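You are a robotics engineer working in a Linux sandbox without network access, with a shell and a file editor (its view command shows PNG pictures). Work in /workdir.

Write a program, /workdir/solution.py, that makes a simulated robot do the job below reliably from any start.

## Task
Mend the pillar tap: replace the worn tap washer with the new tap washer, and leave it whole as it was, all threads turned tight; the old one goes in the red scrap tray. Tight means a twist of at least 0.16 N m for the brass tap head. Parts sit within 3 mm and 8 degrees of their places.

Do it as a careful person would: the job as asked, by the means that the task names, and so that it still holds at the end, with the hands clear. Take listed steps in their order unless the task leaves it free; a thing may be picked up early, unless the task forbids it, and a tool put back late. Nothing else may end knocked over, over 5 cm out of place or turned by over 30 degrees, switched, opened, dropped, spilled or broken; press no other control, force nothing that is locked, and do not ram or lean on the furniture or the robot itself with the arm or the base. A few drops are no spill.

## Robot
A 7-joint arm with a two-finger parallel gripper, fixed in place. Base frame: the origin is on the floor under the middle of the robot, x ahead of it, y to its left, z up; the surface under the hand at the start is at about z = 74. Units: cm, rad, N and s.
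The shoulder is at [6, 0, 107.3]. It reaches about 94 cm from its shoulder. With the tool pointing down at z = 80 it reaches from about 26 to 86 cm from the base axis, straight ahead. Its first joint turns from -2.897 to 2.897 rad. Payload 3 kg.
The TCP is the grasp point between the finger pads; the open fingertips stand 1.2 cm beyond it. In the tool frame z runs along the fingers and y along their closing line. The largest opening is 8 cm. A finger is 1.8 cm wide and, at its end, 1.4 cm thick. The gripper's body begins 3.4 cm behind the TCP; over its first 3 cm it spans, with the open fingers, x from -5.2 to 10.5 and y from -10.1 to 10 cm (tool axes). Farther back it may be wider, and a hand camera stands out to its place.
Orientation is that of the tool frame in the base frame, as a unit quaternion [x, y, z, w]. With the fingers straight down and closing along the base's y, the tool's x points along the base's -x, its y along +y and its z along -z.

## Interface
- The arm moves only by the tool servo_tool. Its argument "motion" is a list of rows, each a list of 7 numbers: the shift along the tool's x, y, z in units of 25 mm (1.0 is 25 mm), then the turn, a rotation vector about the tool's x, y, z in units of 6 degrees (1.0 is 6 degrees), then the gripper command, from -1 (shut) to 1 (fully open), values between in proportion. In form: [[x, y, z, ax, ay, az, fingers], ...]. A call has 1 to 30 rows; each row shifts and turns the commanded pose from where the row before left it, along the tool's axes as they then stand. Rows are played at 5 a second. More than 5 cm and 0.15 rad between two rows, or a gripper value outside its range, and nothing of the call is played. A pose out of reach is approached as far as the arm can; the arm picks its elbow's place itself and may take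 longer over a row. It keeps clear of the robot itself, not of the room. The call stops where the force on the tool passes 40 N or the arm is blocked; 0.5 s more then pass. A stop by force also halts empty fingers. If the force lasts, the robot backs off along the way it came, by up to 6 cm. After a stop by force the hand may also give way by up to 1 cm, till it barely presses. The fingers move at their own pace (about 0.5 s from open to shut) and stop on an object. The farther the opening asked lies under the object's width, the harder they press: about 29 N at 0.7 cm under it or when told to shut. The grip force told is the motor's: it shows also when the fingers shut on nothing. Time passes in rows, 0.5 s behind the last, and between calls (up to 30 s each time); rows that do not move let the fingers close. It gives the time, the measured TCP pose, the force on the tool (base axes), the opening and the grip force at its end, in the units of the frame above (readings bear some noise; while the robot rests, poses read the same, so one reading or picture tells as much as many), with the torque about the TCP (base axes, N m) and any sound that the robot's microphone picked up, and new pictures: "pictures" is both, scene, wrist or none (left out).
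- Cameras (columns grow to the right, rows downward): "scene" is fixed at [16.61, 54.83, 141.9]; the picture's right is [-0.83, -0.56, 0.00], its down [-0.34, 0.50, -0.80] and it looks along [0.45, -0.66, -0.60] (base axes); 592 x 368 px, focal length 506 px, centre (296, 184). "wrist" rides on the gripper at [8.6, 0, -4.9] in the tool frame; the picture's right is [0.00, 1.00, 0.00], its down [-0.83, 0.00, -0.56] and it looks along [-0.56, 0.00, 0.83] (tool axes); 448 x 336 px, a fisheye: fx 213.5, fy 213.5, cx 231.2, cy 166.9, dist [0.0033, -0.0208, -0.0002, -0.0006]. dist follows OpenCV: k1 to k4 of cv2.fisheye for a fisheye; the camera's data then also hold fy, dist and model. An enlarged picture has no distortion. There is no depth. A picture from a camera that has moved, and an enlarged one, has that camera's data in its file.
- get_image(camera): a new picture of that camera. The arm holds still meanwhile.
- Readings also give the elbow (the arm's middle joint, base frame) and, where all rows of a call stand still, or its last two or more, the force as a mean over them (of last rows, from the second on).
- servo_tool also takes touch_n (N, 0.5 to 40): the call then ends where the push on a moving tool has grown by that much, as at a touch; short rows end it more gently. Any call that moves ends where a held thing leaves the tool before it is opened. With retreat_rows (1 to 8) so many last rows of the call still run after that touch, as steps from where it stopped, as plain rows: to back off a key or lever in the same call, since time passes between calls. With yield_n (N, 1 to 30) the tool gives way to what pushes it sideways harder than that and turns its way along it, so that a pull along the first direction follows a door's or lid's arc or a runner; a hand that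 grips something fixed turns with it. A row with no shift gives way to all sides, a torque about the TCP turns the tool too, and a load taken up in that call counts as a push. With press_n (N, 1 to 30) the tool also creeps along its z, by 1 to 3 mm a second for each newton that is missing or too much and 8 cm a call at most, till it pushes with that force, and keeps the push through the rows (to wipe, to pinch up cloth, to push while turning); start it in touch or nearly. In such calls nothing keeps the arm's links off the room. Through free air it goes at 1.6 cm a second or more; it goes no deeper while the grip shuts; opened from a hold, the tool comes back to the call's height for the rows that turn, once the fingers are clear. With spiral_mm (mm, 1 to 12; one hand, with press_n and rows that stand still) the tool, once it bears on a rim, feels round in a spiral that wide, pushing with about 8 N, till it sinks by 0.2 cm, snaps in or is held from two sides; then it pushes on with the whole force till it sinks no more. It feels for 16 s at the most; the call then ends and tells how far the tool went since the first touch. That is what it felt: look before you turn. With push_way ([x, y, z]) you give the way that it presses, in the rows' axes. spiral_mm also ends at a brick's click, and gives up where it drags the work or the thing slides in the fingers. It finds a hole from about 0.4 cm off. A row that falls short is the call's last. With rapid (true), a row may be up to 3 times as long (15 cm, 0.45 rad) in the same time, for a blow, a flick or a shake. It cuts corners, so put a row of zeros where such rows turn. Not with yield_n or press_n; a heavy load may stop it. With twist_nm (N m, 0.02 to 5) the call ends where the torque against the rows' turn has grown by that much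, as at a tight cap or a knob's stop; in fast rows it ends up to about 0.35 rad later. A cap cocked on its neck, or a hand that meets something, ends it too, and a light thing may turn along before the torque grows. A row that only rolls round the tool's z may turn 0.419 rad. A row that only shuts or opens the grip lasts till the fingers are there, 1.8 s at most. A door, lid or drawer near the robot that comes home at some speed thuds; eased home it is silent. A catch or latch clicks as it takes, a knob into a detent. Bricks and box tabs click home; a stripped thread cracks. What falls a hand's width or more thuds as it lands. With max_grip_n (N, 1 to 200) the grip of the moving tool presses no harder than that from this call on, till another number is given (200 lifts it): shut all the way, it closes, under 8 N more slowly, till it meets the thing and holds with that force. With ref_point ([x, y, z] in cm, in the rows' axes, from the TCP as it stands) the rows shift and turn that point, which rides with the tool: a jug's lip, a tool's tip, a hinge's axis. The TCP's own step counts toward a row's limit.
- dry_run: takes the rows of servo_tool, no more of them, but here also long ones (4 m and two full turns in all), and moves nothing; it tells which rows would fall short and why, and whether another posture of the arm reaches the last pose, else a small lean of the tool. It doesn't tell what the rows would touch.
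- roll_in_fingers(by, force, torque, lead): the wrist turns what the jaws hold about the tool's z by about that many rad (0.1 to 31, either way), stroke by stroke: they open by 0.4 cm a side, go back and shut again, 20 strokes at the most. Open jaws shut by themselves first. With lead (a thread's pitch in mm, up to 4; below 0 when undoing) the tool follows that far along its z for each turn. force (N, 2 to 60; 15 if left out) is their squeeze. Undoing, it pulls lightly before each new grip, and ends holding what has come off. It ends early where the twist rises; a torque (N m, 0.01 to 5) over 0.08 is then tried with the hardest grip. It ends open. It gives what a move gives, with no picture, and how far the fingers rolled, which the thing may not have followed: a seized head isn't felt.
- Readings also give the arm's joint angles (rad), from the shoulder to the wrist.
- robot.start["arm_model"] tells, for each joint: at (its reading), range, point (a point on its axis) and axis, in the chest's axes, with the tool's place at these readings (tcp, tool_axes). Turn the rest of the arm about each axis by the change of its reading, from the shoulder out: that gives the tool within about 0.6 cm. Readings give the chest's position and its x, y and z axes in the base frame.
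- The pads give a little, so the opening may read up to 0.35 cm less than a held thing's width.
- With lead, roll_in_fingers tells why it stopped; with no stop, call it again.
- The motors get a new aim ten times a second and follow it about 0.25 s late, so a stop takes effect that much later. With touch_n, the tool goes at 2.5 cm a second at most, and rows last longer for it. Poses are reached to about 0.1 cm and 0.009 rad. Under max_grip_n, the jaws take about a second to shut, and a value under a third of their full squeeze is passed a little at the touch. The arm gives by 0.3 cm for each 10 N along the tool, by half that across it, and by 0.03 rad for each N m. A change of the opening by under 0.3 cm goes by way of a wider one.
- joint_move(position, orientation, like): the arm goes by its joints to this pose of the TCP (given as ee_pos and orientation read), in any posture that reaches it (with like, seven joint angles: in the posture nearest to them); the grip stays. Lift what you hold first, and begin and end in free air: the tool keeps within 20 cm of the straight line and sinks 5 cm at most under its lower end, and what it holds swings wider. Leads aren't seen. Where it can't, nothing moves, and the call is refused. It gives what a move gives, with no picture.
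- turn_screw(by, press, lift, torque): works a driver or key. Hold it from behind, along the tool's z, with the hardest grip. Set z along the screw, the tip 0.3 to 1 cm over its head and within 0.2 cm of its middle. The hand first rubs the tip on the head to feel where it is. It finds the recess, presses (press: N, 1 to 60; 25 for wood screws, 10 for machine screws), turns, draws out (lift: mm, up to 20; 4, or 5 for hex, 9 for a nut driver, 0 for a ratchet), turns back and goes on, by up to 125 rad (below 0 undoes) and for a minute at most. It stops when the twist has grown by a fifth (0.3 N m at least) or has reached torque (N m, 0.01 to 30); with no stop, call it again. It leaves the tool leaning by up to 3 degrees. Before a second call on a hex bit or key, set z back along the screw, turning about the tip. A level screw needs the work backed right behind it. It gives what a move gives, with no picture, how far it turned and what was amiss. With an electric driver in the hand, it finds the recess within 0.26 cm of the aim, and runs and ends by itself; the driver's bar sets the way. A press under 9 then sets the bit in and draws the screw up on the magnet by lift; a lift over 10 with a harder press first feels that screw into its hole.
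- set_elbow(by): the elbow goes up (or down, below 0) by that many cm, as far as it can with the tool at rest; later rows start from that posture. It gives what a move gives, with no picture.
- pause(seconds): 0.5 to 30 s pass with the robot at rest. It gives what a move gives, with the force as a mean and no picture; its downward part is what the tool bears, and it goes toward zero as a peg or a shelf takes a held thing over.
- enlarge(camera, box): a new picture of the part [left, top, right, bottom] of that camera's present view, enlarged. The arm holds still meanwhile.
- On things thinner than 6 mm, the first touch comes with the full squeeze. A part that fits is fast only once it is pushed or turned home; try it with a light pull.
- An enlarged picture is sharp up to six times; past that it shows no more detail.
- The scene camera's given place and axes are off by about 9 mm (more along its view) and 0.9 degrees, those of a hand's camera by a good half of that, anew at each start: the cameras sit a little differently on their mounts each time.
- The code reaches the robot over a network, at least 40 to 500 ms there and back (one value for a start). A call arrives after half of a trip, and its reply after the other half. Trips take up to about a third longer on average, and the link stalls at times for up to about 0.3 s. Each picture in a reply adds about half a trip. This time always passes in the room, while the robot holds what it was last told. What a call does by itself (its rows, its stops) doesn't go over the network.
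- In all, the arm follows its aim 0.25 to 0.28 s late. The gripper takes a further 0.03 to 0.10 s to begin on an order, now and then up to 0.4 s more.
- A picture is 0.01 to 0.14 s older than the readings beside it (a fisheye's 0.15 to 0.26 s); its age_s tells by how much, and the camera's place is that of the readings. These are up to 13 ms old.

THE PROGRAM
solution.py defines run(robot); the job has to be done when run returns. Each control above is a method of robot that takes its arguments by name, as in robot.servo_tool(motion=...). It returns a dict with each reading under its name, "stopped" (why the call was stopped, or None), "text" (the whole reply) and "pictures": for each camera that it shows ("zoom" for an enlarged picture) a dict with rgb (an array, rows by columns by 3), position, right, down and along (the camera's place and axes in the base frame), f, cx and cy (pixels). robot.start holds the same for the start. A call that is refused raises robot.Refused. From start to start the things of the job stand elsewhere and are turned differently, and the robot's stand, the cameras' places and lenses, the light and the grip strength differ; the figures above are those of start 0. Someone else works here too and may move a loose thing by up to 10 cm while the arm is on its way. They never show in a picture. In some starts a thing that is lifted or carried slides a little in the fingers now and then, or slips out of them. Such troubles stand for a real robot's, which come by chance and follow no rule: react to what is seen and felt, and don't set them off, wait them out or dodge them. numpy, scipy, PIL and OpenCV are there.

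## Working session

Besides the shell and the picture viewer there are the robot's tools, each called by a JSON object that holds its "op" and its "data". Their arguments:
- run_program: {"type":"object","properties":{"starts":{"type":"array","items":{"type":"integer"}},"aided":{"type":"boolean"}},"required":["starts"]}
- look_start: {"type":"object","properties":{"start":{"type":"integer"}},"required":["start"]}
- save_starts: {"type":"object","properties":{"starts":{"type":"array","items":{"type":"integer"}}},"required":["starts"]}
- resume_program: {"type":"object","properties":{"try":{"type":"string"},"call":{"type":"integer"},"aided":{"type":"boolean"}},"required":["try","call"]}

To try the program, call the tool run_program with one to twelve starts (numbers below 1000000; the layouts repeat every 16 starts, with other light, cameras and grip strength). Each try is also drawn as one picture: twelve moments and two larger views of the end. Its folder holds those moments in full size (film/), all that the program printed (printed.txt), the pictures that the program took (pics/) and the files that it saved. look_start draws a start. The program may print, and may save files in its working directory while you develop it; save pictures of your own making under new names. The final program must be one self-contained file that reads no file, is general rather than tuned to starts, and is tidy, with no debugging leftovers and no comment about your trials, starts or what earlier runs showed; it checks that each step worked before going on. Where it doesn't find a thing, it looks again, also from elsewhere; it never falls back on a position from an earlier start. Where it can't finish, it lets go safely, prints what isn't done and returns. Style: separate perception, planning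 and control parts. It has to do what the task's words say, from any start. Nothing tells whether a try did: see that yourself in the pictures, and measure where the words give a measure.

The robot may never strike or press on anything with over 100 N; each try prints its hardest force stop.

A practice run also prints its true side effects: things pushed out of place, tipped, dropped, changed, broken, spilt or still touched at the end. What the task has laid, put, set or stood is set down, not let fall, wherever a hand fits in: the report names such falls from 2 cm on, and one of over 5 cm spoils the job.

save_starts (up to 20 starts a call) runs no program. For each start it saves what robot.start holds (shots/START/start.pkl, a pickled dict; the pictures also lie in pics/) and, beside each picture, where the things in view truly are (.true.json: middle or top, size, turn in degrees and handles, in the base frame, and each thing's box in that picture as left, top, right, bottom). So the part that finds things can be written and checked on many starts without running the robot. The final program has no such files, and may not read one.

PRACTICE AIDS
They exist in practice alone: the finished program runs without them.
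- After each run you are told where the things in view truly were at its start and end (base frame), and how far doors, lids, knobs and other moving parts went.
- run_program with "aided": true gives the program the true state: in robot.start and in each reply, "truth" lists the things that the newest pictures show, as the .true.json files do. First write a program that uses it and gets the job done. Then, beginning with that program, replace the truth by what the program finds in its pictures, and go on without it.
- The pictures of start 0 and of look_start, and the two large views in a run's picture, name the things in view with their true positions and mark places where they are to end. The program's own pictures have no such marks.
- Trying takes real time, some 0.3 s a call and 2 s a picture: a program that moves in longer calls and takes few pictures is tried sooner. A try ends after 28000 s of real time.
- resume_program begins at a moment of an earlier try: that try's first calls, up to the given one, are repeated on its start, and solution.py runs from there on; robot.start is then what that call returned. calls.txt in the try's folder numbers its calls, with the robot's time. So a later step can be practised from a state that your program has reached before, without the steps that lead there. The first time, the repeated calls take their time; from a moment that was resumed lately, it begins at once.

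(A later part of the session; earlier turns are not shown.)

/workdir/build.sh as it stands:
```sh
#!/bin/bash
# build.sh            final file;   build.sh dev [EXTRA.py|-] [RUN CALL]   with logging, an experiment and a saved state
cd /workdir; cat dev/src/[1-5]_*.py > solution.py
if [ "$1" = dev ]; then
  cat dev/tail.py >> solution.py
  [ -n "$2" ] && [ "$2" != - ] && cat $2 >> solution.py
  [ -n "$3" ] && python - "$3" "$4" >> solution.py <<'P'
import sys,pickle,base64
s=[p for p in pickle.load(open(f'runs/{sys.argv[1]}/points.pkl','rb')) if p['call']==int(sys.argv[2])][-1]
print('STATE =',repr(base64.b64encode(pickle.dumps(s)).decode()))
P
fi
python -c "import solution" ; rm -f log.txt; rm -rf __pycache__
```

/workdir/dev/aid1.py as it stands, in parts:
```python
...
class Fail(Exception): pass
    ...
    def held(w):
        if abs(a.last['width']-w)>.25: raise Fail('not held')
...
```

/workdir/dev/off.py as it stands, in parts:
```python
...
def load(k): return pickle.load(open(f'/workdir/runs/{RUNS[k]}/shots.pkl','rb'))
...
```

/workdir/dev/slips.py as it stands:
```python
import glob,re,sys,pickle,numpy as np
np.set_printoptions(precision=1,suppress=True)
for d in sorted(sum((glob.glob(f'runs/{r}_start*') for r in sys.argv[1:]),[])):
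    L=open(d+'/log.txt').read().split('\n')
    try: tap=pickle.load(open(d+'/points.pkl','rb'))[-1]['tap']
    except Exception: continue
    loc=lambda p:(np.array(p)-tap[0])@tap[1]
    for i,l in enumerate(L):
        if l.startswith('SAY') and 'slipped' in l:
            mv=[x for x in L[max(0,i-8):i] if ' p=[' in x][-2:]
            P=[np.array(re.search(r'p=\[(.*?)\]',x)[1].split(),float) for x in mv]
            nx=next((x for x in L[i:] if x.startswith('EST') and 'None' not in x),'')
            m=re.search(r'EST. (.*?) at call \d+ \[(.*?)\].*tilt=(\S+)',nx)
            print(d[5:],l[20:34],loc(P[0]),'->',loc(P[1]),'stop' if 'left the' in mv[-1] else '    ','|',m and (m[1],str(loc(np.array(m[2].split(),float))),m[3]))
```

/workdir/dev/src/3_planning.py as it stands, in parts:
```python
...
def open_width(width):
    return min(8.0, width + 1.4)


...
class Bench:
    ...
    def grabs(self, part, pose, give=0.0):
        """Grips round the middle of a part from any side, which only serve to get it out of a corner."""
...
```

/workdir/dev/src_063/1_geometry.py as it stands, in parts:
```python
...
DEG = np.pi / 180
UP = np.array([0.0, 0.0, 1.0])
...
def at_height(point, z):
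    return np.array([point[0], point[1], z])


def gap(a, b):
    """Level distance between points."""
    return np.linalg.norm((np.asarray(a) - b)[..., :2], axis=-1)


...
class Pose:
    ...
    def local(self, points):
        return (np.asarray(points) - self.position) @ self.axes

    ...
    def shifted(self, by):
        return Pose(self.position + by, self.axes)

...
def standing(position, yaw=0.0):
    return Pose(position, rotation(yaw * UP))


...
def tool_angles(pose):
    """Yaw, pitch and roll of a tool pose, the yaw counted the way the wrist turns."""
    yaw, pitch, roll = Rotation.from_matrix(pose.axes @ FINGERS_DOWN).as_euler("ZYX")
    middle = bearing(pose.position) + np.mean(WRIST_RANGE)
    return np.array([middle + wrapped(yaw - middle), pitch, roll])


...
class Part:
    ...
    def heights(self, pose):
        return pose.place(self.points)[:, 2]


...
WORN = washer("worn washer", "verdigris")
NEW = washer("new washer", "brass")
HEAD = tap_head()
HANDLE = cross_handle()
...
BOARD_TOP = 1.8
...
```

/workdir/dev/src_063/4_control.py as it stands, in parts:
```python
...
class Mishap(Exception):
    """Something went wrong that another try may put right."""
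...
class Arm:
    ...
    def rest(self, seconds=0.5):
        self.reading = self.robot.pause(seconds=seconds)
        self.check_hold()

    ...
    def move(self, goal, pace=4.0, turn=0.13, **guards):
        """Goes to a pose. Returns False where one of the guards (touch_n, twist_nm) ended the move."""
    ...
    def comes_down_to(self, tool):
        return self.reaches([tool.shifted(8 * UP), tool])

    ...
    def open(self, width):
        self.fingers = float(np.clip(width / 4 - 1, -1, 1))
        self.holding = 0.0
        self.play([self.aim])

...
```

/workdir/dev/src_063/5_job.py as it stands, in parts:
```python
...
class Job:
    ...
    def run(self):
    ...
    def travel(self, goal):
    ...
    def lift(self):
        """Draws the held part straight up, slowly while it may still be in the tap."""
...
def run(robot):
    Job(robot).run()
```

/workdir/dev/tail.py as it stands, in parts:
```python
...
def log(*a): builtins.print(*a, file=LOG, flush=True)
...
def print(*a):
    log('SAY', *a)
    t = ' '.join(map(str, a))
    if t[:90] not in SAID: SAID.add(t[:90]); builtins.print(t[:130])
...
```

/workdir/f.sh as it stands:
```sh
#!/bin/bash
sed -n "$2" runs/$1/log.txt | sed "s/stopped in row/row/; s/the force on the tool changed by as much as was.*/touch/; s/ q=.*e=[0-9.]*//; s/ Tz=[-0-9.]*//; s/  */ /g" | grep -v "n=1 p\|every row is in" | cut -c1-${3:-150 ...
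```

```bash
cd /workdir && ./f.sh 066_start204 1,110p 190
```

```text
STEP put the new washer in POINT call=268 t=332.2
 269 n=15 p=[47.09 66.88 88.9 ] a=[-36.8 0. 0.1] F=[0.6, -0.2, 0.1] w=0.01 g=28.6 
 273 n=8 p=[50.66 64.61 86.94] a=[21.2 0.1 0. ] F=[-0.5, -0.1, -0.2] w=7.99 g=0.1 
 277 n=17 p=[52.96 62.71 89.11] a=[141.6 0. 0.1] F=[-0.1, -0.5, -0.8] w=7.99 g=0.0 
ESTs new washer at call 279 [52.1 65.79 75.42] err=[ 0.05 -0. 0.06] tilt=109.1/105 dyaw=-0.1 match=0.90 1.0s
 280 dry would fall short: row 3 (row 3: the arm is stretched; short by 1.0 cm and 0.0 rad; no clear posture reaches the last pose from here; it does with the tool turned by [0.524, -0.07, 0
 281 dry would fall short: row 2, 3 (row 2: the arm is stretched; short by 0.4 cm and 0.105 rad; no clear posture reaches the last pose from here; it does with the tool turned by [0.524, -0.
 282 dry would fall short: row 3 (row 3: the arm is stretched; short by 7.0 cm and 0.0 rad; no clear posture reaches the last pose from here; it does with the tool turned by [0.524, 0.0, 0.0
GRAB open 5.1 new washer at [ 0.95 -0.28 1.1 ] angles [45. -7.5 -7. ] then [ 2.01 -32.5 ]
 284 n=13 p=[53.01 64.7 89.03] a=[44.7 -7.5 -7.1] F=[0.0, 1.1, -0.2] w=7.99 g=0.0 
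 285 n=3 p=[53.23 65.11 80.45] a=[45. -7.4 -7. ] F=[-0.6, -0.1, -0.5] w=7.99 g=0.1 
 still 0.92
 289 n=3 p=[53.2 65.13 79.03] a=[45.1 -7.5 -7.1] F=[0.6, -0.2, -0.5] w=5.1 g=0.2 
 291 n=8 {'touch_n': 5} p=[53.24 65.02 76.01] a=[44.9 -7.4 -7.1] F=[-0.5, 0.3, 0.1] w=5.1 g=0.0 
 still 0.62
 295 n=3 {'max_grip_n': 20} p=[53.29 65.25 76.54] a=[44.9 -7.6 -7. ] F=[-2.8, 0.7, 9.2] w=0.8 g=19.9 
 296 n=2 p=[53.32 65.04 77.51] a=[44.9 -7.6 -7. ] F=[-0.5, -0.7, -0.5] w=0.58 g=20.5 
 298 n=2 p=[52.84 64.58 81.24] a=[44.9 -7.6 -7. ] F=[0.5, 1.2, -0.5] w=0.58 g=21.5 
 299 n=9 p=[39.46 66.9 81.3 ] a=[104.2 -7.6 -0. ] F=[0.1, 0.4, -0.7] w=0.58 g=20.7 
 304 n=23 {'touch_n': 2.5} p=[39.46 66.88 76.77] a=[104.6 -7.6 -0.1] F=[-0.6, -0.2, 0.4] w=0.58 g=20.8 row 13: touch
 305 n=13 {'touch_n': 2.5} p=[39.46 66.89 76.77] a=[104.6 -7.6 -0.1] F=[-0.3, -0.2, -1.0] w=0.58 g=21.0 row 2: touch
 306 n=13 {'touch_n': 2.5} p=[39.46 66.89 76.77] a=[104.6 -7.6 -0.1] F=[-1.3, -1.1, 0.2] w=0.58 g=20.7 row 2: touch
 308 n=3 p=[39.47 66.9 79.79] a=[104.6 -7.6 -0.1] F=[-0.1, 0.1, 0.0] w=1.97 g=0.0 
 309 n=2 p=[39.38 66.99 87.02] a=[104.6 -7.6 -0.1] F=[-0.4, 0.1, -0.6] w=1.97 g=0.0 
 310 n=15 p=[37.41 67.14 87.02] a=[-0.8 0.1 0.1] F=[0.9, 0.1, 0.7] w=1.97 g=0.1 
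 316 n=13 p=[40.08 65.32 87.07] a=[89. 0. 0.] F=[0.2, 0.3, 0.6] w=8.0 g=0.1 
ESTs new washer at call 318 [39.48 67.07 75.41] err=[0.04 0.01 0.1 ] tilt=107.5/104 dyaw=-3.8 match=0.89 1.1s
 320 n=10 p=[41.35 67.61 87. ] a=[15.3 0.1 0. ] F=[0.3, 0.3, 0.4] w=8.0 g=0.0 
 321 n=2 p=[41.44 67.53 80.16] a=[15.5 0. 0. ] F=[0.7, 0.6, 1.3] w=8.0 g=0.1 
 still 0.84
 325 n=3 p=[41.29 67.57 78.46] a=[15.5 0.1 -0.1] F=[0.0, 0.7, 0.6] w=2.21 g=0.1 
 326 n=8 {'touch_n': 5} p=[41.32 67.53 75.39] a=[15.5 0.1 -0.1] F=[-1.0, 0.3, -0.1] w=2.21 g=0.1 
 still 0.49
SAY While trying to put the new washer in: the new washer has moved
STEP put the new washer in POINT call=329 t=416.2
 330 n=3 p=[41.39 67.51 87.03] a=[15.5 0.1 -0.1] F=[0.4, -0.8, -0.8] w=2.21 g=0.1 
 331 n=14 p=[41.99 65.71 87.02] a=[118.8 0.2 0.3] F=[0.0, 0.3, 0.9] w=2.21 g=0.1 
 335 n=13 p=[42.83 68.45 86.98] a=[208.9 -0.1 0.2] F=[0.4, -0.5, -1.0] w=7.98 g=0.2 
ESTt new washer at call 337 [39.49 67.15 75.31] err=[0.06 0.08 0.02] tilt=106.9/104 dyaw=6.4 match=0.92 0.1s
 338 dry would fall short: row 2 (row 2: the arm is stretched; short by 2.1 cm and 0.0 rad; no clear posture reaches the last pose from here; it does with the tool turned by [0.489, 0.122, -
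 340 n=26 p=[41.45 67.66 87.03] a=[14.8 0.2 -0.1] F=[0.1, 0.9, 0.4] w=7.98 g=0.0 
 341 n=2 p=[41.45 67.49 79.9 ] a=[14.8 0.2 -0.1] F=[0.7, -0.2, -0.9] w=7.98 g=0.0 
 343 n=3 p=[41.38 67.6 78.39] a=[14.8 0.2 -0.1] F=[-0.9, 0.0, 0.2] w=2.15 g=0.1 
 344 n=8 {'touch_n': 5} p=[41.37 67.67 75.44] a=[14.8 0.2 -0.1] F=[0.4, -0.2, 0.6] w=2.15 g=0.1 
 346 n=3 {'max_grip_n': 20} p=[41.37 67.65 75.41] a=[14.8 0.2 -0.1] F=[0.1, -0.2, -0.2] w=0.81 g=24.8 
 347 n=2 p=[41.41 67.76 76.84] a=[14.8 0.2 0. ] F=[-0.2, 0.3, 0.3] w=0.81 g=25.1 
 349 n=3 p=[41.33 67.57 82.32] a=[14.8 0.2 -0.1] F=[-0.2, -0.3, -0.3] w=0.81 g=25.1 
 350 n=17 p=[33.69 70.49 82.29] a=[111.1 -1.8 -0.2] F=[0.0, 0.5, 0.6] w=0.01 g=32.7 row 15: the held thing left the tool; the commanded pose is
SAY While trying to put the new washer in: the part slipped out of the fingers
STEP put the new washer in POINT call=350 t=451.6
 351 n=2 p=[33.67 70.47 87.12] a=[111.1 -1.8 -0.2] F=[-0.1, 0.0, -0.6] w=0.01 g=33.6 
 352 n=15 p=[31.69 70.33 87.08] a=[ 4.4 -0.1 0.3] F=[-0.1, 0.6, 0.3] w=0.01 g=33.6 
 358 n=13 p=[36.66 69.7 87.12] a=[93.2 -0.2 -0.2] F=[-0.1, 0.0, -0.1] w=8.0 g=0.0 
ESTs new washer at call 360 [36.93 73.37 75.4 ] err=[ 0.03 -0.03 0.06] tilt=108.7/105 dyaw=4.0 match=0.91 0.8s
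PINCH new washer at [ 0.96 -0.38 2.45] angles [ 82.65 -15. -0. ] then [ 0.97 62.5 ]
 362 n=3 p=[36.55 70.68 87.1 ] a=[ 82.6 -15.1 0. ] F=[-0.6, 0.3, 0.0] w=8.0 g=0.1 
 363 n=2 p=[36.54 70.83 80.24] a=[ 82.7 -15.1 -0. ] F=[0.0, 0.3, 0.3] w=8.0 g=0.1 
 still 0.92
 367 n=3 p=[36.54 70.79 78.73] a=[ 82.7 -15.1 -0. ] F=[-0.2, 0.4, 0.5] w=2.19 g=0.0 
 371 n=8 {'touch_n': 5} p=[36.61 70.82 75.57] a=[ 82.6 -14.6 0. ] F=[-0.3, 0.3, 0.8] w=2.19 g=0.1 
 still 0.97
 378 n=3 {'max_grip_n': 20} p=[36.52 70.69 75.62] a=[ 82.6 -14.8 -0. ] F=[-1.1, 0.1, -0.3] w=0.73 g=33.2 
 379 n=2 p=[36.55 70.68 77.08] a=[ 82.6 -14.8 -0. ] F=[0.2, 0.3, 0.4] w=0.73 g=33.7 
 380 dry would fall short: row 2, 3 (row 2: the arm is stretched; short by 8.5 cm and 0.663 rad; no clear posture reaches the last pose from here)
 381 dry would fall short: row 2, 3 (row 2: the arm is stretched; short by 8.3 cm and 0.681 rad; no clear posture reaches the last pose from here; it does with the tool turned by [0.367, -0.
 382 dry would fall short: row 2, 3 (row 2: the arm is stretched; short by 4.2 cm and 0.262 rad; no clear posture reaches the last pose from here; it does with the tool turned by [0.401, 0.0
 383 dry would fall short: row 2, 3 (row 2: the arm is stretched; short by 2.1 cm and 0.14 rad; no clear posture reaches the last pose from here; it does with the tool turned by [0.401, -0.0
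 385 n=3 p=[36.53 70.55 84.49] a=[ 82.6 -14.8 -0. ] F=[-0.4, 0.1, -0.5] w=0.73 g=33.4 
 386 n=13 p=[15.82 61.29 84.52] a=[30.6 62.4 -0.3] F=[0.6, 0.0, -0.4] w=0.73 g=33.6 
GRIP new washer at call 388 shift=[-1.08 0. 0.57] swing=[-0. -0. 0.] new err=[-0.04 0.01 -1.18] tilt=31.3/27 dyaw=-6.0 old err=[-0.04 0.01 0.04] tilt=31.3/27 dyaw=-6.0 match=0.85 0.6s
 389 dry would fall short: row 1, 2 (row 1: the arm is stretched; short by 1.3 cm and 0.192 rad; no clear posture reaches the last pose from here; it does with the tool turned by [0.349, -0.
 390 dry would fall short: row 2 (row 2: the arm is stretched; short by 6.0 cm and 0.0 rad; no clear posture reaches the last pose from here; it does with the tool turned by [0.14, 0.087, -0
 393 n=3 p=[16.31 61.35 85.41] a=[16.1 72.7 0.1] F=[-0.2, 0.6, -0.2] w=0.73 g=33.5 
 395 n=3 p=[16.26 61.36 80.88] a=[16. 72.6 0.1] F=[0.3, -0.2, 0.0] w=0.73 g=33.1 
```

```bash
cd /workdir && python dev/slips.py 028 030 031 032 041 060 061 062 2>&1 | cut -c1-170
```

```text
028_start18 take the handl [-0.1 -0.1 17.7] -> [ -1.7 -15.6  17.8]      | None
028_start22 push the handl [ -4.4 -23.    3. ] -> [ -4.6 -22.8   5.7] stop | ('handle', '[ -4.3 -22.8  -0.1]', '0.9/0')
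028_start24 push the handl [ -6.8 -15.7   3.1] -> [ -6.7 -15.7  16.3] stop | ('handle', '[ -6.6 -15.9  -0. ]', '1.4/0')
030_start30 screw the head [-16.6  -5.8   4.6] -> [-16.7  -5.9  15.9] stop | ('tap head', '[-15.9  -1.4   2. ]', '103.4/103')
030_start32 take the head  [-0.1  0.  15.8] -> [19.9 -4.1 16. ] stop | ('tap head', '[13.5 -6.1  2. ]', '102.3/103')
030_start34 take the handl [-0.  -0.2 17.9] -> [ -1.2 -15.7  17.8] stop | ('handle', '[ -9.1 -10.6   1.7]', '178.9/180')
030_start39 take the head  [ 0.1  0.  15.9] -> [22.  -6.2 16. ]      | ('tap head', '[19.2 -3.9  2.2]', '106.6/103')
030_start39 screw the head [ 24.6 -20.8   4.6] -> [ 24.8 -20.9  16. ] stop | ('tap head', '[ 24.8 -20.4  -0. ]', '0.3/0')
030_start39 push the handl [-18.1  -5.9   1.6] -> [-18.   -6.1   3.1]      | ('handle', '[-17.8  -6.2   0. ]', '1.6/0')
030_start39 push the handl [-17.9  -6.2   3. ] -> [-17.8  -6.   14.5] stop | ('handle', '[-23.3  -5.1  -0. ]', '1.3/0')
031_start30 take the handl [  4.4 -15.4  17.6] -> [  4.4 -15.3   8.4]      | ('handle', '[  3.5 -15.1   0. ]', '1.0/0')
031_start30 put the new wa [ -8.4 -16.   14.5] -> [-0.5 -1.2 14.5] stop | ('new washer', '[ -2.4 -12.8   1.3]', '107.9/105')
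031_start30 screw the head [-16.6  -5.7   4.7] -> [-16.7  -5.7  16.2] stop | ('tap head', '[-16.5  -5.6  -0. ]', '0.5/0')
031_start40 take the handl [ 0.  -0.  17.7] -> [ -6.8 -15.8  17.8] stop | ('handle', '[-11.5   4.5  -0. ]', '0.6/0')
031_start40 put the new wa [-15.8  -4.4   3.2] -> [-15.8  -4.5   3.4] stop | ('new washer', '[-14.8  -5.5   1.3]', '107.5/104')
031_start40 put the new wa [-19.6 -19.8   4.9] -> [-19.5 -19.8  14.7] stop | ('new washer', '[-12.9 -18.    1.3]', '108.0/105')
031_start40 put the new wa [-15.6 -18.4  10. ] -> [-19.7 -19.2  10. ] stop | ('new washer', '[-19.  -18.1   1.4]', '110.4/105')
031_start43 push the handl [  1.8 -15.6   1.6] -> [  1.8 -15.5   3.2]      | ('handle', '[  2.  -15.3   0. ]', '0.8/0')
031_start43 push the handl [  2.  -15.2   3.1] -> [  2.  -15.3  18.4]      | ('handle', '[ 17.9 -18.9   0. ]', '0.4/0')
031_start45 put the new wa [ 7.6 -8.2  4.8] -> [ 7.5 -7.9 14.8] stop | ('new washer', '[ 10.7 -10.6   0. ]', '0.2/0')
031_start46 take the head  [-0.   0.  15.7] -> [-10.3  -3.1  15.8] stop | ('tap head', '[-25.1  -3.5   2. ]', '103.4/103')
031_start46 put the new wa [ -9.  -15.6   3.4] -> [ -9.  -15.7   4.8] stop | ('new washer', '[ -9.2 -15.7  -0. ]', '0.4/0')
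031_start46 put the new wa [ -9.1 -15.7   4.7] -> [ -9.1 -15.7  14.7] stop | ('new washer', '[  1.8 -12.1   0. ]', '0.4/0')
031_start49 take the handl [  0.4 -16.1  17.9] -> [  0.4 -16.1   8.7]      | ('handle', '[ 22.4 -40.    0.5]', '59.1/0')
031_start49 screw the head [  0.6 -16.    4.6] -> [  0.7 -16.2  16.3]      | ('tap head', '[  0.2 -16.8  -0. ]', '0.5/0')
031_start49 screw the head [  0.1 -16.9  16.2] -> [ 0.2 -0.3 16.1] stop | ('tap head', '[  6.6 -11.6   2.1]', '105.3/103')
031_start49 screw the head [ 10.5 -13.2   3.3] -> [ 10.4 -13.   11.3]      | ('tap head', '[ 6.7 -9.3  2. ]', '104.5/103')
031_start50 push the handl [ -1.1 -15.6   3.2] -> [ -1.1 -15.7  18.3]      | ('handle', '[ -7.6 -15.2   1.8]', '179.1/180')
032_start40 take the head  [-21.5 -12.3  10.7] -> [-21.5 -12.3   7. ] stop | ('tap head', '[-24.7  -5.6   0.7]', '43.6/45')
032_start40 put the new wa [-10.5  -3.7   4.9] -> [-10.4  -3.8  14.6] stop | ('new washer', '[-8.7 -5.1  1.3]', '108.5/105')
032_start40 put the new wa [-22.1 -17.8   4.4] -> [-22.2 -17.8   4. ] stop | ('new washer', '[-21.8 -18.7   1.4]', '107.7/105')
032_start40 screw the head [-23.9  -2.5  11.6] -> [-24.   -2.6  11.5] stop | ('tap head', '[-17.7   1.5   2. ]', '103.0/103')
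032_start40 screw the head [-18.4  -3.1   1.6] -> [-18.4  -3.1   3.3]      | ('tap head', '[-14.3  -0.5   2. ]', '102.3/103')
032_start40 screw the head [-28.5 -16.5   4.6] -> [-28.5 -16.3  16.3] stop | ('tap head', '[-29.  -16.1  -0. ]', '0.2/0')
032_start49 take the head  [-0.  -0.1 15.8] -> [-13.6 -16.4  15.8] stop | ('tap head', '[-13.  -15.8  -0. ]', '0.5/0')
032_start49 put the new wa [-4.4 -9.3  4.8] -> [-4.3 -9.5 15. ] stop | ('new washer', '[-6.3 -9.2  1.4]', '108.5/105')
032_start49 put the new wa [-18.8  -1.4   3.2] -> [-18.8  -1.7  10.1] stop | ('new washer', '[-17.1   1.5   1.4]', '108.2/105')
032_start49 put the new wa [-15.6  -1.   10. ] -> [-20.3  -5.7  10.1] stop | ('new washer', '[-7.4 -5.4  1.4]', '113.1/105')
032_start49 put the new wa [-22.1  -7.3   4.9] -> [-22.1  -7.3  14.7] stop | ('new washer', '[-24.7  -6.8   1.4]', '108.2/105')
032_start51 take the handl [ 0.  -0.  17.7] -> [ -6.8 -24.3  17.6]      | ('handle', '[ -7.8 -13.2   1.8]', '178.3/180')
032_start51 push the handl [-10.1 -14.1   3. ] -> [-10.1 -14.2  12. ] stop | ('handle', '[ -9.5 -15.9   1.8]', '179.2/180')
032_start51 push the handl [ -6.9 -16.1   3.1] -> [ -7.  -16.2  17.3] stop | ('handle', '[ -8.5 -16.6  -0. ]', '0.0/0')
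032_start56 screw the head [-21.6 -12.3  16.3] -> [-10.5  -6.1  16.2] stop | ('tap head', '[-15.  -15.    2.1]', '104.7/103')
032_start56 screw the head [-13.1 -14.    8.8] -> [-13.1 -13.9   9.2] stop | ('tap head', '[-20.9 -13.2   2. ]', '103.6/103')
032_start56 screw the head [-27.  -17.8   4.6] -> [-27.  -17.7  16.2] stop | ('tap head', '[-26.9 -18.    1. ]', '53.0/54')
032_start58 take the head  [ 0.1 -0.  14.5] -> [ 0.1  0.  15.8] stop | ('tap head', '[ -0.3 -33.5   2.1]', '104.1/103')
032_start58 screw the head [ -4.5 -31.3  16.1] -> [ -2.2 -15.3  16.3] stop | ('tap head', '[  3.8 -18.6   2. ]', '103.0/103')
032_start58 push the handl [ -4.1 -15.6   1.6] -> [ -4.1 -15.5   3.2] stop | ('handle', '[ -4.5 -15.4   0. ]', '0.0/0')
041_start136 take the head  [-0.1 -0.  15.8] -> [-10.3  -6.5  15.6] stop | None
041_start138 put the new wa [-15.4  -8.5   3.3] -> [-15.5  -8.5   4.9]      | None
041_start139 screw the head [-15.  -13.6  18.9] -> [-15.  -13.5  11.5]      | None
041_start139 push the handl [ -0.6 -15.7   3.1] -> [ -0.7 -15.7  18.3] stop | None
041_start139 push the handl [-12.  -9.   3.] -> [-12.  -9.  12.] stop | None
041_start140 screw the head [-12.2 -16.2   4.6] -> [-12.2 -16.2  16.3] stop | None
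041_start143 take the head  [ 0.   0.1 15.8] -> [ 0. -0. 16.] stop | None
041_start143 push the handl [ -1.1 -15.7   3.1] -> [ -1.3 -15.7  18.1] stop | None
041_start143 push the handl [  4.  -18.8  11.5] -> [  3.  -18.2  11.5] stop | None
041_start145 push the handl [  0.6 -16.    3.1] -> [  0.6 -15.9  16.8] stop | None
060_start171 screw the head [-15.4 -13.1  16.1] -> [-5.8 -4.9 16.3] stop | ('tap head', '[-14.1  -9.5   2. ]', '103.0/103')
060_start172 take the handl [ -1.1 -15.5   8.5] -> [ -1.2 -15.5   4.2] stop | ('handle', '[ -7.4 -17.1   1.7]', '179.7/180')
060_start172 push the handl [ -9.2 -17.7   3.1] -> [ -9.2 -17.8  17. ] stop | ('handle', '[-13.  -21.    1.8]', '179.5/180')
060_start172 push the handl [-11.  -21.2   3. ] -> [-11.  -21.3  11.2] stop | ('handle', '[-11.9 -18.1  -0. ]', '0.0/0')
060_start176 take the handl [-16.1  -8.1  18. ] -> [-16.1  -7.9   8.8] stop | ('handle', '[-16.2  -8.9  -0. ]', '0.0/0')
060_start177 screw the head [-14.1 -15.8   4.5] -> [-14.1 -15.9  16.2] stop | ('tap head', '[-13.  -18.8   2. ]', '102.3/103')
060_start177 screw the head [-12.2 -22.   16.2] -> [ 0.1 -0.1 16.2] stop | ('tap head', '[ 23.3 -13.3   2.2]', '107.0/103')
060_start181 take the handl [-0.   0.  17.9] -> [20.  -8.  17.8] stop | ('handle', '[17.3  1.3  1.7]', '179.0/180')
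060_start181 put the worn w [ 0.  -0.1 12.8] -> [ 0.   0.  14.3]      | ('worn washer', '[0.  0.  7.2]', '1.0/0')
061_start184 put the new wa [-10.3  -4.1   4.8] -> [-10.3  -4.1  14.8] stop | ('new washer', '[-9.7 -4.7  1.4]', '108.1/105')
061_start185 take the handl [ 0.1  0.  17.9] -> [-16.9  -6.   18. ] stop | ('handle', '[-16.2  10.6  -0. ]', '0.0/0')
061_start185 take the head  [ 0.  -0.  15.7] -> [-16.9  -6.   15.9] stop | ('tap head', '[-13.5  -0.    2.1]', '103.7/103')
061_start185 screw the head [-18.5  -6.1  11.6] -> [-18.7  -7.2  11.8] stop | ('tap head', '[-18.6  -6.8   2. ]', '103.7/103')
061_start185 screw the head [-21.3  -3.2  11.5] -> [-12.7 -13.1  11.7]      | ('tap head', '[-12.1 -16.7   2. ]', '102.8/103')
061_start185 screw the head [ -9.9 -21.5  16.2] -> [-4.3 -9.3 16.2] stop | ('tap head', '[-10.2 -24.2   2.2]', '105.6/103')
061_start185 screw the head [-14.6 -23.7   3.1] -> [-14.6 -23.6  11.6]      | ('tap head', '[-11.3 -24.1   0. ]', '0.6/0')
061_start186 take the handl [ 0.  -0.1 17.7] -> [ -3.9 -15.4  17.8] stop | ('handle', '[ -7.3 -22.8  -0. ]', '0.0/0')
061_start192 push the handl [-16.   -8.    3.1] -> [-15.9  -8.1  18.4] stop | ('handle', '[-29.8  22.7  -0.1]', '0.0/0')
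062_start196 push the handl [ -7.  -15.6   3. ] -> [ -7.  -15.4  18.2] stop | ('handle', '[ -4.4 -16.    1.7]', '179.4/180')
062_start196 push the handl [ -1.7 -16.4  12. ] -> [ -3.1 -15.8  11.9]      | ('handle', '[ -6.2 -16.1  -0. ]', '0.0/0')
062_start196 push the handl [ -6.2 -16.1   3.1] -> [ -6.3 -16.   15.6] stop | ('handle', '[ -7.6 -15.2  -0. ]', '0.0/0')
062_start204 put the new wa [-8.3  5.2  4.8] -> [-8.3  5.3 14.8] stop | ('new washer', '[-5.8  6.4  1.4]', '110.3/105')
062_start206 take the handl [ 0.  -0.1 17.8] -> [  3.1 -17.   17.6] stop | ('handle', '[ 15.3 -11.8  -0. ]', '0.0/0')
062_start206 put the new wa [ -8.5 -15.9   4.7] -> [ -8.5 -15.8  14.6]      | ('new washer', '[  2.4 -10.2   0. ]', '0.4/0')
```

```bash
cd /workdir && cat dev/x_grab.py; echo ------; cat dev/x_drop2.py; python - <<'E'
import pickle,numpy as np
R=pickle.load(open('/workdir/tmp/mc5.pkl','rb'))
for r in sorted(R,key=lambda r:(r[1],r[4],r[2][1])):
    if not r[5][0]: print(r[0],189+r[0]%16,r[1],r[2][:2].round(1),round(r[3]),'board'*int(r[4]),np.array(r[5],int),round(r[6]))
E
```

```text
MAXCALLS = 1800
def EXPERIMENT(job):
    """Each washer is let go on its side over the table once, and the next grip of it is forced to be a grab."""
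    todo = {WORN, NEW}; force = set(); lift = job.lift; arm = job.arm
    def lift2():
        lift(); part = job.held
        if part in todo:
            todo.discard(part); force.add(part)
            b = job.bench; spot = b.free_spots(b.tap.position * 0.6)[0]
            job.travel(tool_pose(spot + 12 * UP, bearing(spot) + 90 * DEG, 85 * DEG))
            arm.move(arm.aim.shifted(-5 * UP), pace=1.0); arm.open(2.5); arm.rest(2); arm.move(arm.aim.shifted(6 * UP))
            log('LAID', part.name); raise Mishap('laid down')
    job.lift = lift2
    pinches = Bench.pinches
    def none_once(b, part, pose):
        if part in force: force.discard(part); return []
        return pinches(b, part, pose)
    Bench.pinches = none_once
    job.run()
------
MAXCALLS = 2200
def EXPERIMENT(job):
    rng = np.random.default_rng(int(np.asarray(job.arm.robot.start['pictures']['wrist']['rgb']).sum()))
    left = {p: 2 for p in NAMES}; travel = job.travel; arm = job.arm
    def risky(goal):
        part = job.held
        if part is None or not left[part]: return travel(goal)
        b = job.bench; off = gap(arm.aim.position, b.tap.position) < 3; on = gap(goal.position, b.tap.position) < 3
        if off == on or rng.random() > 0.75: return travel(goal)
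        left[part] -= 1
        top, end, _ = b.route(arm.aim, goal, arm.width, job.grip.place(part.points))
        path = [top] + between(top, end, 0.5, 1); share = rng.choice([0, 0, 0.03, 0.06, 0.1, 0.2, 0.3, 0.5]); share = share if off else 1 - share
        arm.move(top, 2.5)
        arm.move(path[int(share * (len(path) - 1))].turned(rng.normal(0, 3, 3) * DEG * [1, 1, 0]), 2.5)
        arm.fingers = (arm.width + 0.45) / 4 - 1; arm.holding = 0
        arm.move(path[int(min(1, share + rng.uniform(0, 0.3)) * (len(path) - 1))], 2.5)
        arm.rest(1.0)
        log('DROP', part.name, 'off' if off else 'on', 'share', share, 'call', CALLS[0])
        raise Mishap('let go')
    job.travel = risky
    job.run()
73 198 handle [-8.5  3.9] 180  [0 0 0] 89
9 198 handle [-12.3   7.3] 180  [0 0 0] 93
79 204 handle [0.9 7.8] 180  [0 0 0] 85
137 198 handle [-11.6   8.1] 0  [0 0 0] 94
7 196 handle [6.9 0.1] 0 board [0 0 0] 72
197 194 handle [7.2 0.3] 180 board [0 0 0] 73
132 193 handle [4.6 1.6] 180 board [0 0 0] 69
11 200 handle [4.2 2.2] 180 board [0 0 0] 74
78 203 handle [8.1 2.2] 0 board [0 0 0] 79
12 201 handle [5.6 2.8] 0 board [0 0 0] 75
194 191 handle [6.3 3. ] 180 board [0 0 1] 75
131 192 handle [7. 3.] 180 board [0 0 1] 70
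121 198 new washer [-10.    5.1] 105  [0 0 1] 90
58 199 new washer [1.8 6.3] 105  [0 0 0] 75
243 192 new washer [6.3 6.6] 105  [0 0 0] 72
185 198 new washer [-2.6  6.7] 105  [0 0 0] 89
83 192 new washer [-2.   6.8] 105  [0 0 0] 75
22 195 new washer [-3.6  6.9] 0  [0 0 0] 89
63 204 new washer [7.5 7. ] 105  [0 0 0] 82
249 198 new washer [11.8  9.8] 105  [0 0 1] 90
86 195 new washer [-3.6 10.4] 0  [0 0 0] 92
188 201 new washer [ 2.4 -3.5] 105 board [0 0 1] 68
190 203 new washer [ 3.2 -3.3] 105 board [0 0 1] 72
94 203 new washer [ 5.3 -3.1] 105 board [0 0 0] 75
250 199 new washer [ 4.8 -3. ] 105 board [0 0 1] 62
244 193 new washer [ 4.4 -2.1] 105 board [0 0 0] 66
123 200 new washer [ 4.9 -2. ] 0 board [0 0 0] 70
155 200 new washer [ 6.8 -1.8] 0 board [0 0 0] 70
88 197 new washer [ 5.5 -1.5] 105 board [0 0 0] 72
112 189 new washer [ 4.4 -0.8] 105 board [0 0 0] 77
84 193 new washer [ 5.9 -0.6] 105 board [0 0 0] 67
218 199 new washer [ 4.6 -0.4] 0 board [0 0 0] 66
157 202 new washer [ 6.4 -0.4] 0 board [0 0 0] 76
242 191 new washer [ 4.1 -0. ] 105 board [0 0 0] 73
246 195 new washer [6.  0.7] 105 board [0 0 0] 81
91 200 new washer [6.5 1.6] 105 board [0 0 0] 73
31 204 new washer [4.2 3.3] 0 board [0 0 0] 80
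25 198 new washer [3.5 3.7] 105 board [0 0 0] 85
116 193 new washer [3.7 3.8] 105 board [0 0 0] 70
29 202 new washer [2.8 3.8] 0 board [0 0 0] 80
189 202 new washer [2.7 4. ] 105 board [0 0 0] 79
38 195 tap head [-6.7  6.5] 103  [0 1 1] 90
32 189 tap head [9.6 7. ] 0  [0 0 0] 84
238 203 tap head [ 8.3 -1. ] 103 board [0 0 0] 73
170 199 tap head [4.3 2.1] 0 board [0 0 0] 69
230 195 tap head [7.8 2.7] 103 board [0 0 0] 82
111 204 tap head [7.5 3.3] 103 board [0 0 0] 80
```

```bash
cd /workdir && cat > dev/x_roll.py <<'E'
MAXCALLS = 1800
def EXPERIMENT(job):
    """Each part is once put where only a hand that leans sideways gets at it."""
    rng = np.random.default_rng(int(np.asarray(job.arm.robot.start['pictures']['wrist']['rgb']).sum()))
    todo = {HANDLE: 2, WORN: 1, NEW: 1, HEAD: 2}; lift = job.lift; arm = job.arm
    def lift2():
        lift(); part = job.held; todo[part] -= 1
        if todo[part] or job.lean is not None: return
        b = job.bench
        for _ in range(25):
            side = rng.choice([-1, 1])
            place = b.tap.place([rng.uniform(2.5, 8), side * rng.uniform(2.0, 3.3), BOARD_TOP])
            pose = standing(place, rng.uniform(0, 6))
            if gap(pose.place(part.skin), b.tap.position).min() < 2.5: continue
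            G = b.grabs(part, pose)
            if G and abs(tool_angles(G[0].tool)[2]) > 0.1 and arm.comes_down_to(G[0].tool): break
        else: return log('NOPLACE', part.name)
        tool = G[0].tool; held = tool @ job.grip
        tool = tool.shifted(at_height(place - held.place(part.balance * UP), place[2] + 0.2 - part.heights(held).min()))
        job.travel(tool.shifted(9 * UP)); arm.move(tool, pace=0.4, touch_n=3)
        arm.open(open_width(arm.width)); arm.rest(1); arm.move(arm.aim.shifted(9 * UP), pace=1)
        log('LAID', part.name, b.tap.local(place), tool_angles(tool) / DEG); raise Mishap('laid down ' + part.name)
    job.lift = lift2
    job.run()
E
bash build.sh dev dev/x_roll.py
```

```text
(no output)
```

{"op": "run_program", "data": {"starts": [0,2,5,6,7,10], "aided": true}}

```text
start 0: the program ran to its end; ended at 887 s after 615 calls; force stops 0; side effects: none; picture: runs/067_start0/film.png
truly, at the start (base frame, cm): new tap washer middle [49.8, 14.9, 75.7], turned 68.0 degrees; brass tap head middle [66.8, 9.0, 85.1], turned -90.0 degrees; cross handle middle [66.8, 9.0, 88.2], turned -90.0 degrees; scrap tray top [53.3, 2.9, 74.4], turned -118.0 degrees; red scrap tray middle [53.3, 2.9, 74.9], turned -118.0 degrees; red seal middle [56.8, -25.5, 74.6], turned -90.0 degrees; trap body middle [68.2, -24.5, 77.6], turned 0.0 degrees
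truly, at the end (base frame, cm): brass tap head middle [66.8, 9.0, 85.1], turned -93.0 degrees; cross handle middle [66.8, 9.0, 88.2], turned -90.0 degrees; worn tap washer middle [53.3, 3.1, 76.1], turned -107.0 degrees; scrap tray top [53.3, 2.9, 74.4], turned -118.0 degrees; red scrap tray middle [53.3, 2.9, 74.9], turned -118.0 degrees; trap body middle [68.2, -24.5, 77.6], turned 0.0 degrees; red seal middle [56.8, -25.5, 74.6], turned -90.0 degrees; tap leaflet middle [88.3, 1.8, 87.3], turned -78.0 degrees
While trying to put the new washer in: laid down new washer
While trying to push the handle on: laid down handle
While trying to push the handle on: the handle has moved
The tap is mended.

start 2: the program ran to its end; ended at 479 s after 298 calls; force stops 0; side effects: none; picture: runs/067_start2/film.png
truly, at the start (base frame, cm): new tap washer middle [33.6, 54.4, 75.7], turned -133.0 degrees; brass tap head middle [51.5, 50.1, 85.1], turned -45.0 degrees; cross handle middle [51.5, 50.1, 88.2], turned -45.0 degrees; scrap tray top [57.6, 33.7, 74.4], turned -53.0 degrees
truly, at the end (base frame, cm): new tap washer middle [55.3, 42.9, 77.7], turned -153.0 degrees; brass tap head middle [43.5, 26.0, 77.1], turned -164.0 degrees; cross handle middle [39.5, 40.0, 75.0], turned -74.0 degrees; worn tap washer middle [57.7, 33.6, 76.1], turned -61.0 degrees; scrap tray top [57.7, 33.7, 74.4], turned -53.0 degrees; red scrap tray middle [57.7, 33.7, 74.9], turned -53.0 degrees; tap leaflet middle [62.7, 72.2, 87.3], turned -48.0 degrees; trap body middle [76.2, 27.4, 77.6], turned 45.0 degrees; red seal middle [68.8, 18.6, 74.6], turned -45.0 degrees
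While trying to put the new washer in: laid down new washer
While trying to put the new washer in: the hand doesn't fit round the new washer
Not done: put the new washer in; screw the head in tight; push the handle on; see that the worn washer is still in the tray

start 5: the program ran to its end; ended at 753 s after 548 calls; force stops 24, the hardest at 40 N; side effects: none; picture: runs/067_start5/film.png
truly, at the start (base frame, cm): new tap washer middle [77.5, 23.4, 75.7], turned -39.0 degrees; brass tap head middle [66.8, 34.0, 85.1], turned -90.0 degrees; cross handle middle [66.8, 34.0, 88.2], turned -90.0 degrees; scrap tray top [47.5, 28.6, 74.4], turned 103.0 degrees
truly, at the end (base frame, cm): new tap washer middle [77.5, 23.4, 75.7], turned -39.0 degrees; brass tap head middle [52.8, 46.0, 77.1], turned 146.0 degrees; cross handle middle [58.7, 14.0, 75.0], turned -107.0 degrees; worn tap washer middle [64.4, 29.0, 77.7], turned 46.0 degrees; scrap tray top [47.5, 28.6, 74.4], turned 103.0 degrees; red scrap tray middle [47.5, 28.6, 74.9], turned 103.0 degrees; tap leaflet middle [92.6, 34.7, 87.3], turned -90.0 degrees; trap body middle [68.2, 0.5, 77.6], turned 0.0 degrees; red seal middle [56.8, -0.5, 74.6], turned -90.0 degrees
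While trying to put the worn washer in the scrap tray: laid down worn washer
While trying to put the worn washer in the scrap tray: the arm was held up (stopped in row 1: the force on the tool passed its lim
Not done: put the worn washer in the scrap tray; put the new washer in; screw the head in tight; push the handle on; see that the

start 6: the program ran to its end; ended at 734 s after 488 calls; force stops 0; side effects: none; picture: runs/067_start6/film.png
truly, at the start (base frame, cm): new tap washer middle [38.4, 61.8, 75.7], turned -128.0 degrees; brass tap head middle [47.9, 67.7, 85.1], turned -45.0 degrees; cross handle middle [47.9, 67.7, 88.2], turned -45.0 degrees; scrap tray top [44.2, 47.5, 74.4], turned -23.0 degrees; red scrap tray middle [44.2, 47.5, 74.9], turned -23.0 degrees; red seal middle [65.3, 36.3, 74.6], turned -45.0 degrees; trap body middle [72.6, 45.1, 77.6], turned 45.0 degrees; black sealing ring middle [72.7, 30.3, 75.2], turned -45.0 degrees; seal rest middle [72.7, 30.3, 74.5], turned -45.0 degrees
truly, at the end (base frame, cm): brass tap head middle [47.9, 67.7, 85.1], turned -45.0 degrees; cross handle middle [47.9, 67.7, 88.2], turned -46.0 degrees; worn tap washer middle [43.9, 47.4, 76.1], turned 39.0 degrees; scrap tray top [44.2, 47.5, 74.4], turned -23.0 degrees; red scrap tray middle [44.2, 47.5, 74.9], turned -23.0 degrees; red seal middle [65.3, 36.3, 74.6], turned -45.0 degrees; trap body middle [72.6, 45.1, 77.6], turned 45.0 degrees; black sealing ring middle [72.7, 30.3, 75.2], turned -45.0 degrees; seal rest middle [72.7, 30.3, 74.5], turned -45.0 degrees
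While trying to put the worn washer in the scrap tray: laid down worn washer
The tap is mended.

start 7: the program ran to its end; ended at 943 s after 541 calls; force stops 0; side effects: none; picture: runs/067_start7/film.png
truly, at the start (base frame, cm): new tap washer middle [53.0, 17.7, 75.7], turned -16.0 degrees; brass tap head middle [66.8, 9.0, 85.1], turned -90.0 degrees; cross handle middle [66.8, 9.0, 88.2], turned -90.0 degrees; scrap tray top [49.8, 1.2, 74.4], turned -117.0 degrees; red scrap tray middle [49.8, 1.2, 74.9], turned -117.0 degrees
truly, at the end (base frame, cm): brass tap head middle [66.8, 9.0, 85.1], turned -89.0 degrees; cross handle middle [66.8, 9.0, 88.2], turned -90.0 degrees; worn tap washer middle [49.8, 1.2, 76.1], turned -98.0 degrees; scrap tray top [49.8, 1.2, 74.4], turned -117.0 degrees; red scrap tray middle [49.8, 1.2, 74.9], turned -117.0 degrees; red seal middle [56.8, -25.5, 74.6], turned -90.0 degrees; trap body middle [68.2, -24.5, 77.6], turned 0.0 degrees; tap leaflet middle [85.3, 12.4, 87.3], turned -86.0 degrees
While trying to put the new washer in: the new washer has moved
While trying to push the handle on: laid down handle
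While trying to push the handle on: the handle has moved
The tap is mended.

start 10: the program ran to its end; ended at 915 s after 514 calls; force stops 24, the hardest at 40 N; side effects: none; picture: runs/067_start10/film.png
truly, at the start (base frame, cm): new tap washer middle [34.7, 62.3, 75.7], turned -127.0 degrees; brass tap head middle [51.5, 57.1, 85.1], turned -45.0 degrees; cross handle middle [51.5, 57.1, 88.2], turned -45.0 degrees; scrap tray top [54.0, 39.6, 74.4], turned -64.0 degrees
truly, at the end (base frame, cm): new tap washer middle [53.7, 50.9, 77.7], turned -164.0 degrees; brass tap head middle [37.6, 35.2, 77.1], turned -151.0 degrees; cross handle middle [37.5, 49.0, 75.0], turned -67.0 degrees; worn tap washer middle [53.8, 39.8, 76.1], turned -64.0 degrees; scrap tray top [54.0, 39.7, 74.4], turned -64.0 degrees; red scrap tray middle [54.0, 39.7, 74.9], turned -64.0 degrees; tap leaflet middle [64.6, 73.1, 87.3], turned -51.0 degrees; trap body middle [76.2, 34.5, 77.6], turned 45.0 degrees; red seal middle [68.8, 25.7, 74.6], turned -45.0 degrees
While trying to put the new washer in: laid down new washer
While trying to put the new washer in: the arm was held up (stopped in row 1: the force on the tool passed its limit at 40 N (the 
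Not done: put the new washer in; screw the head in tight; push the handle on; see that the worn washer is still in the tray
```

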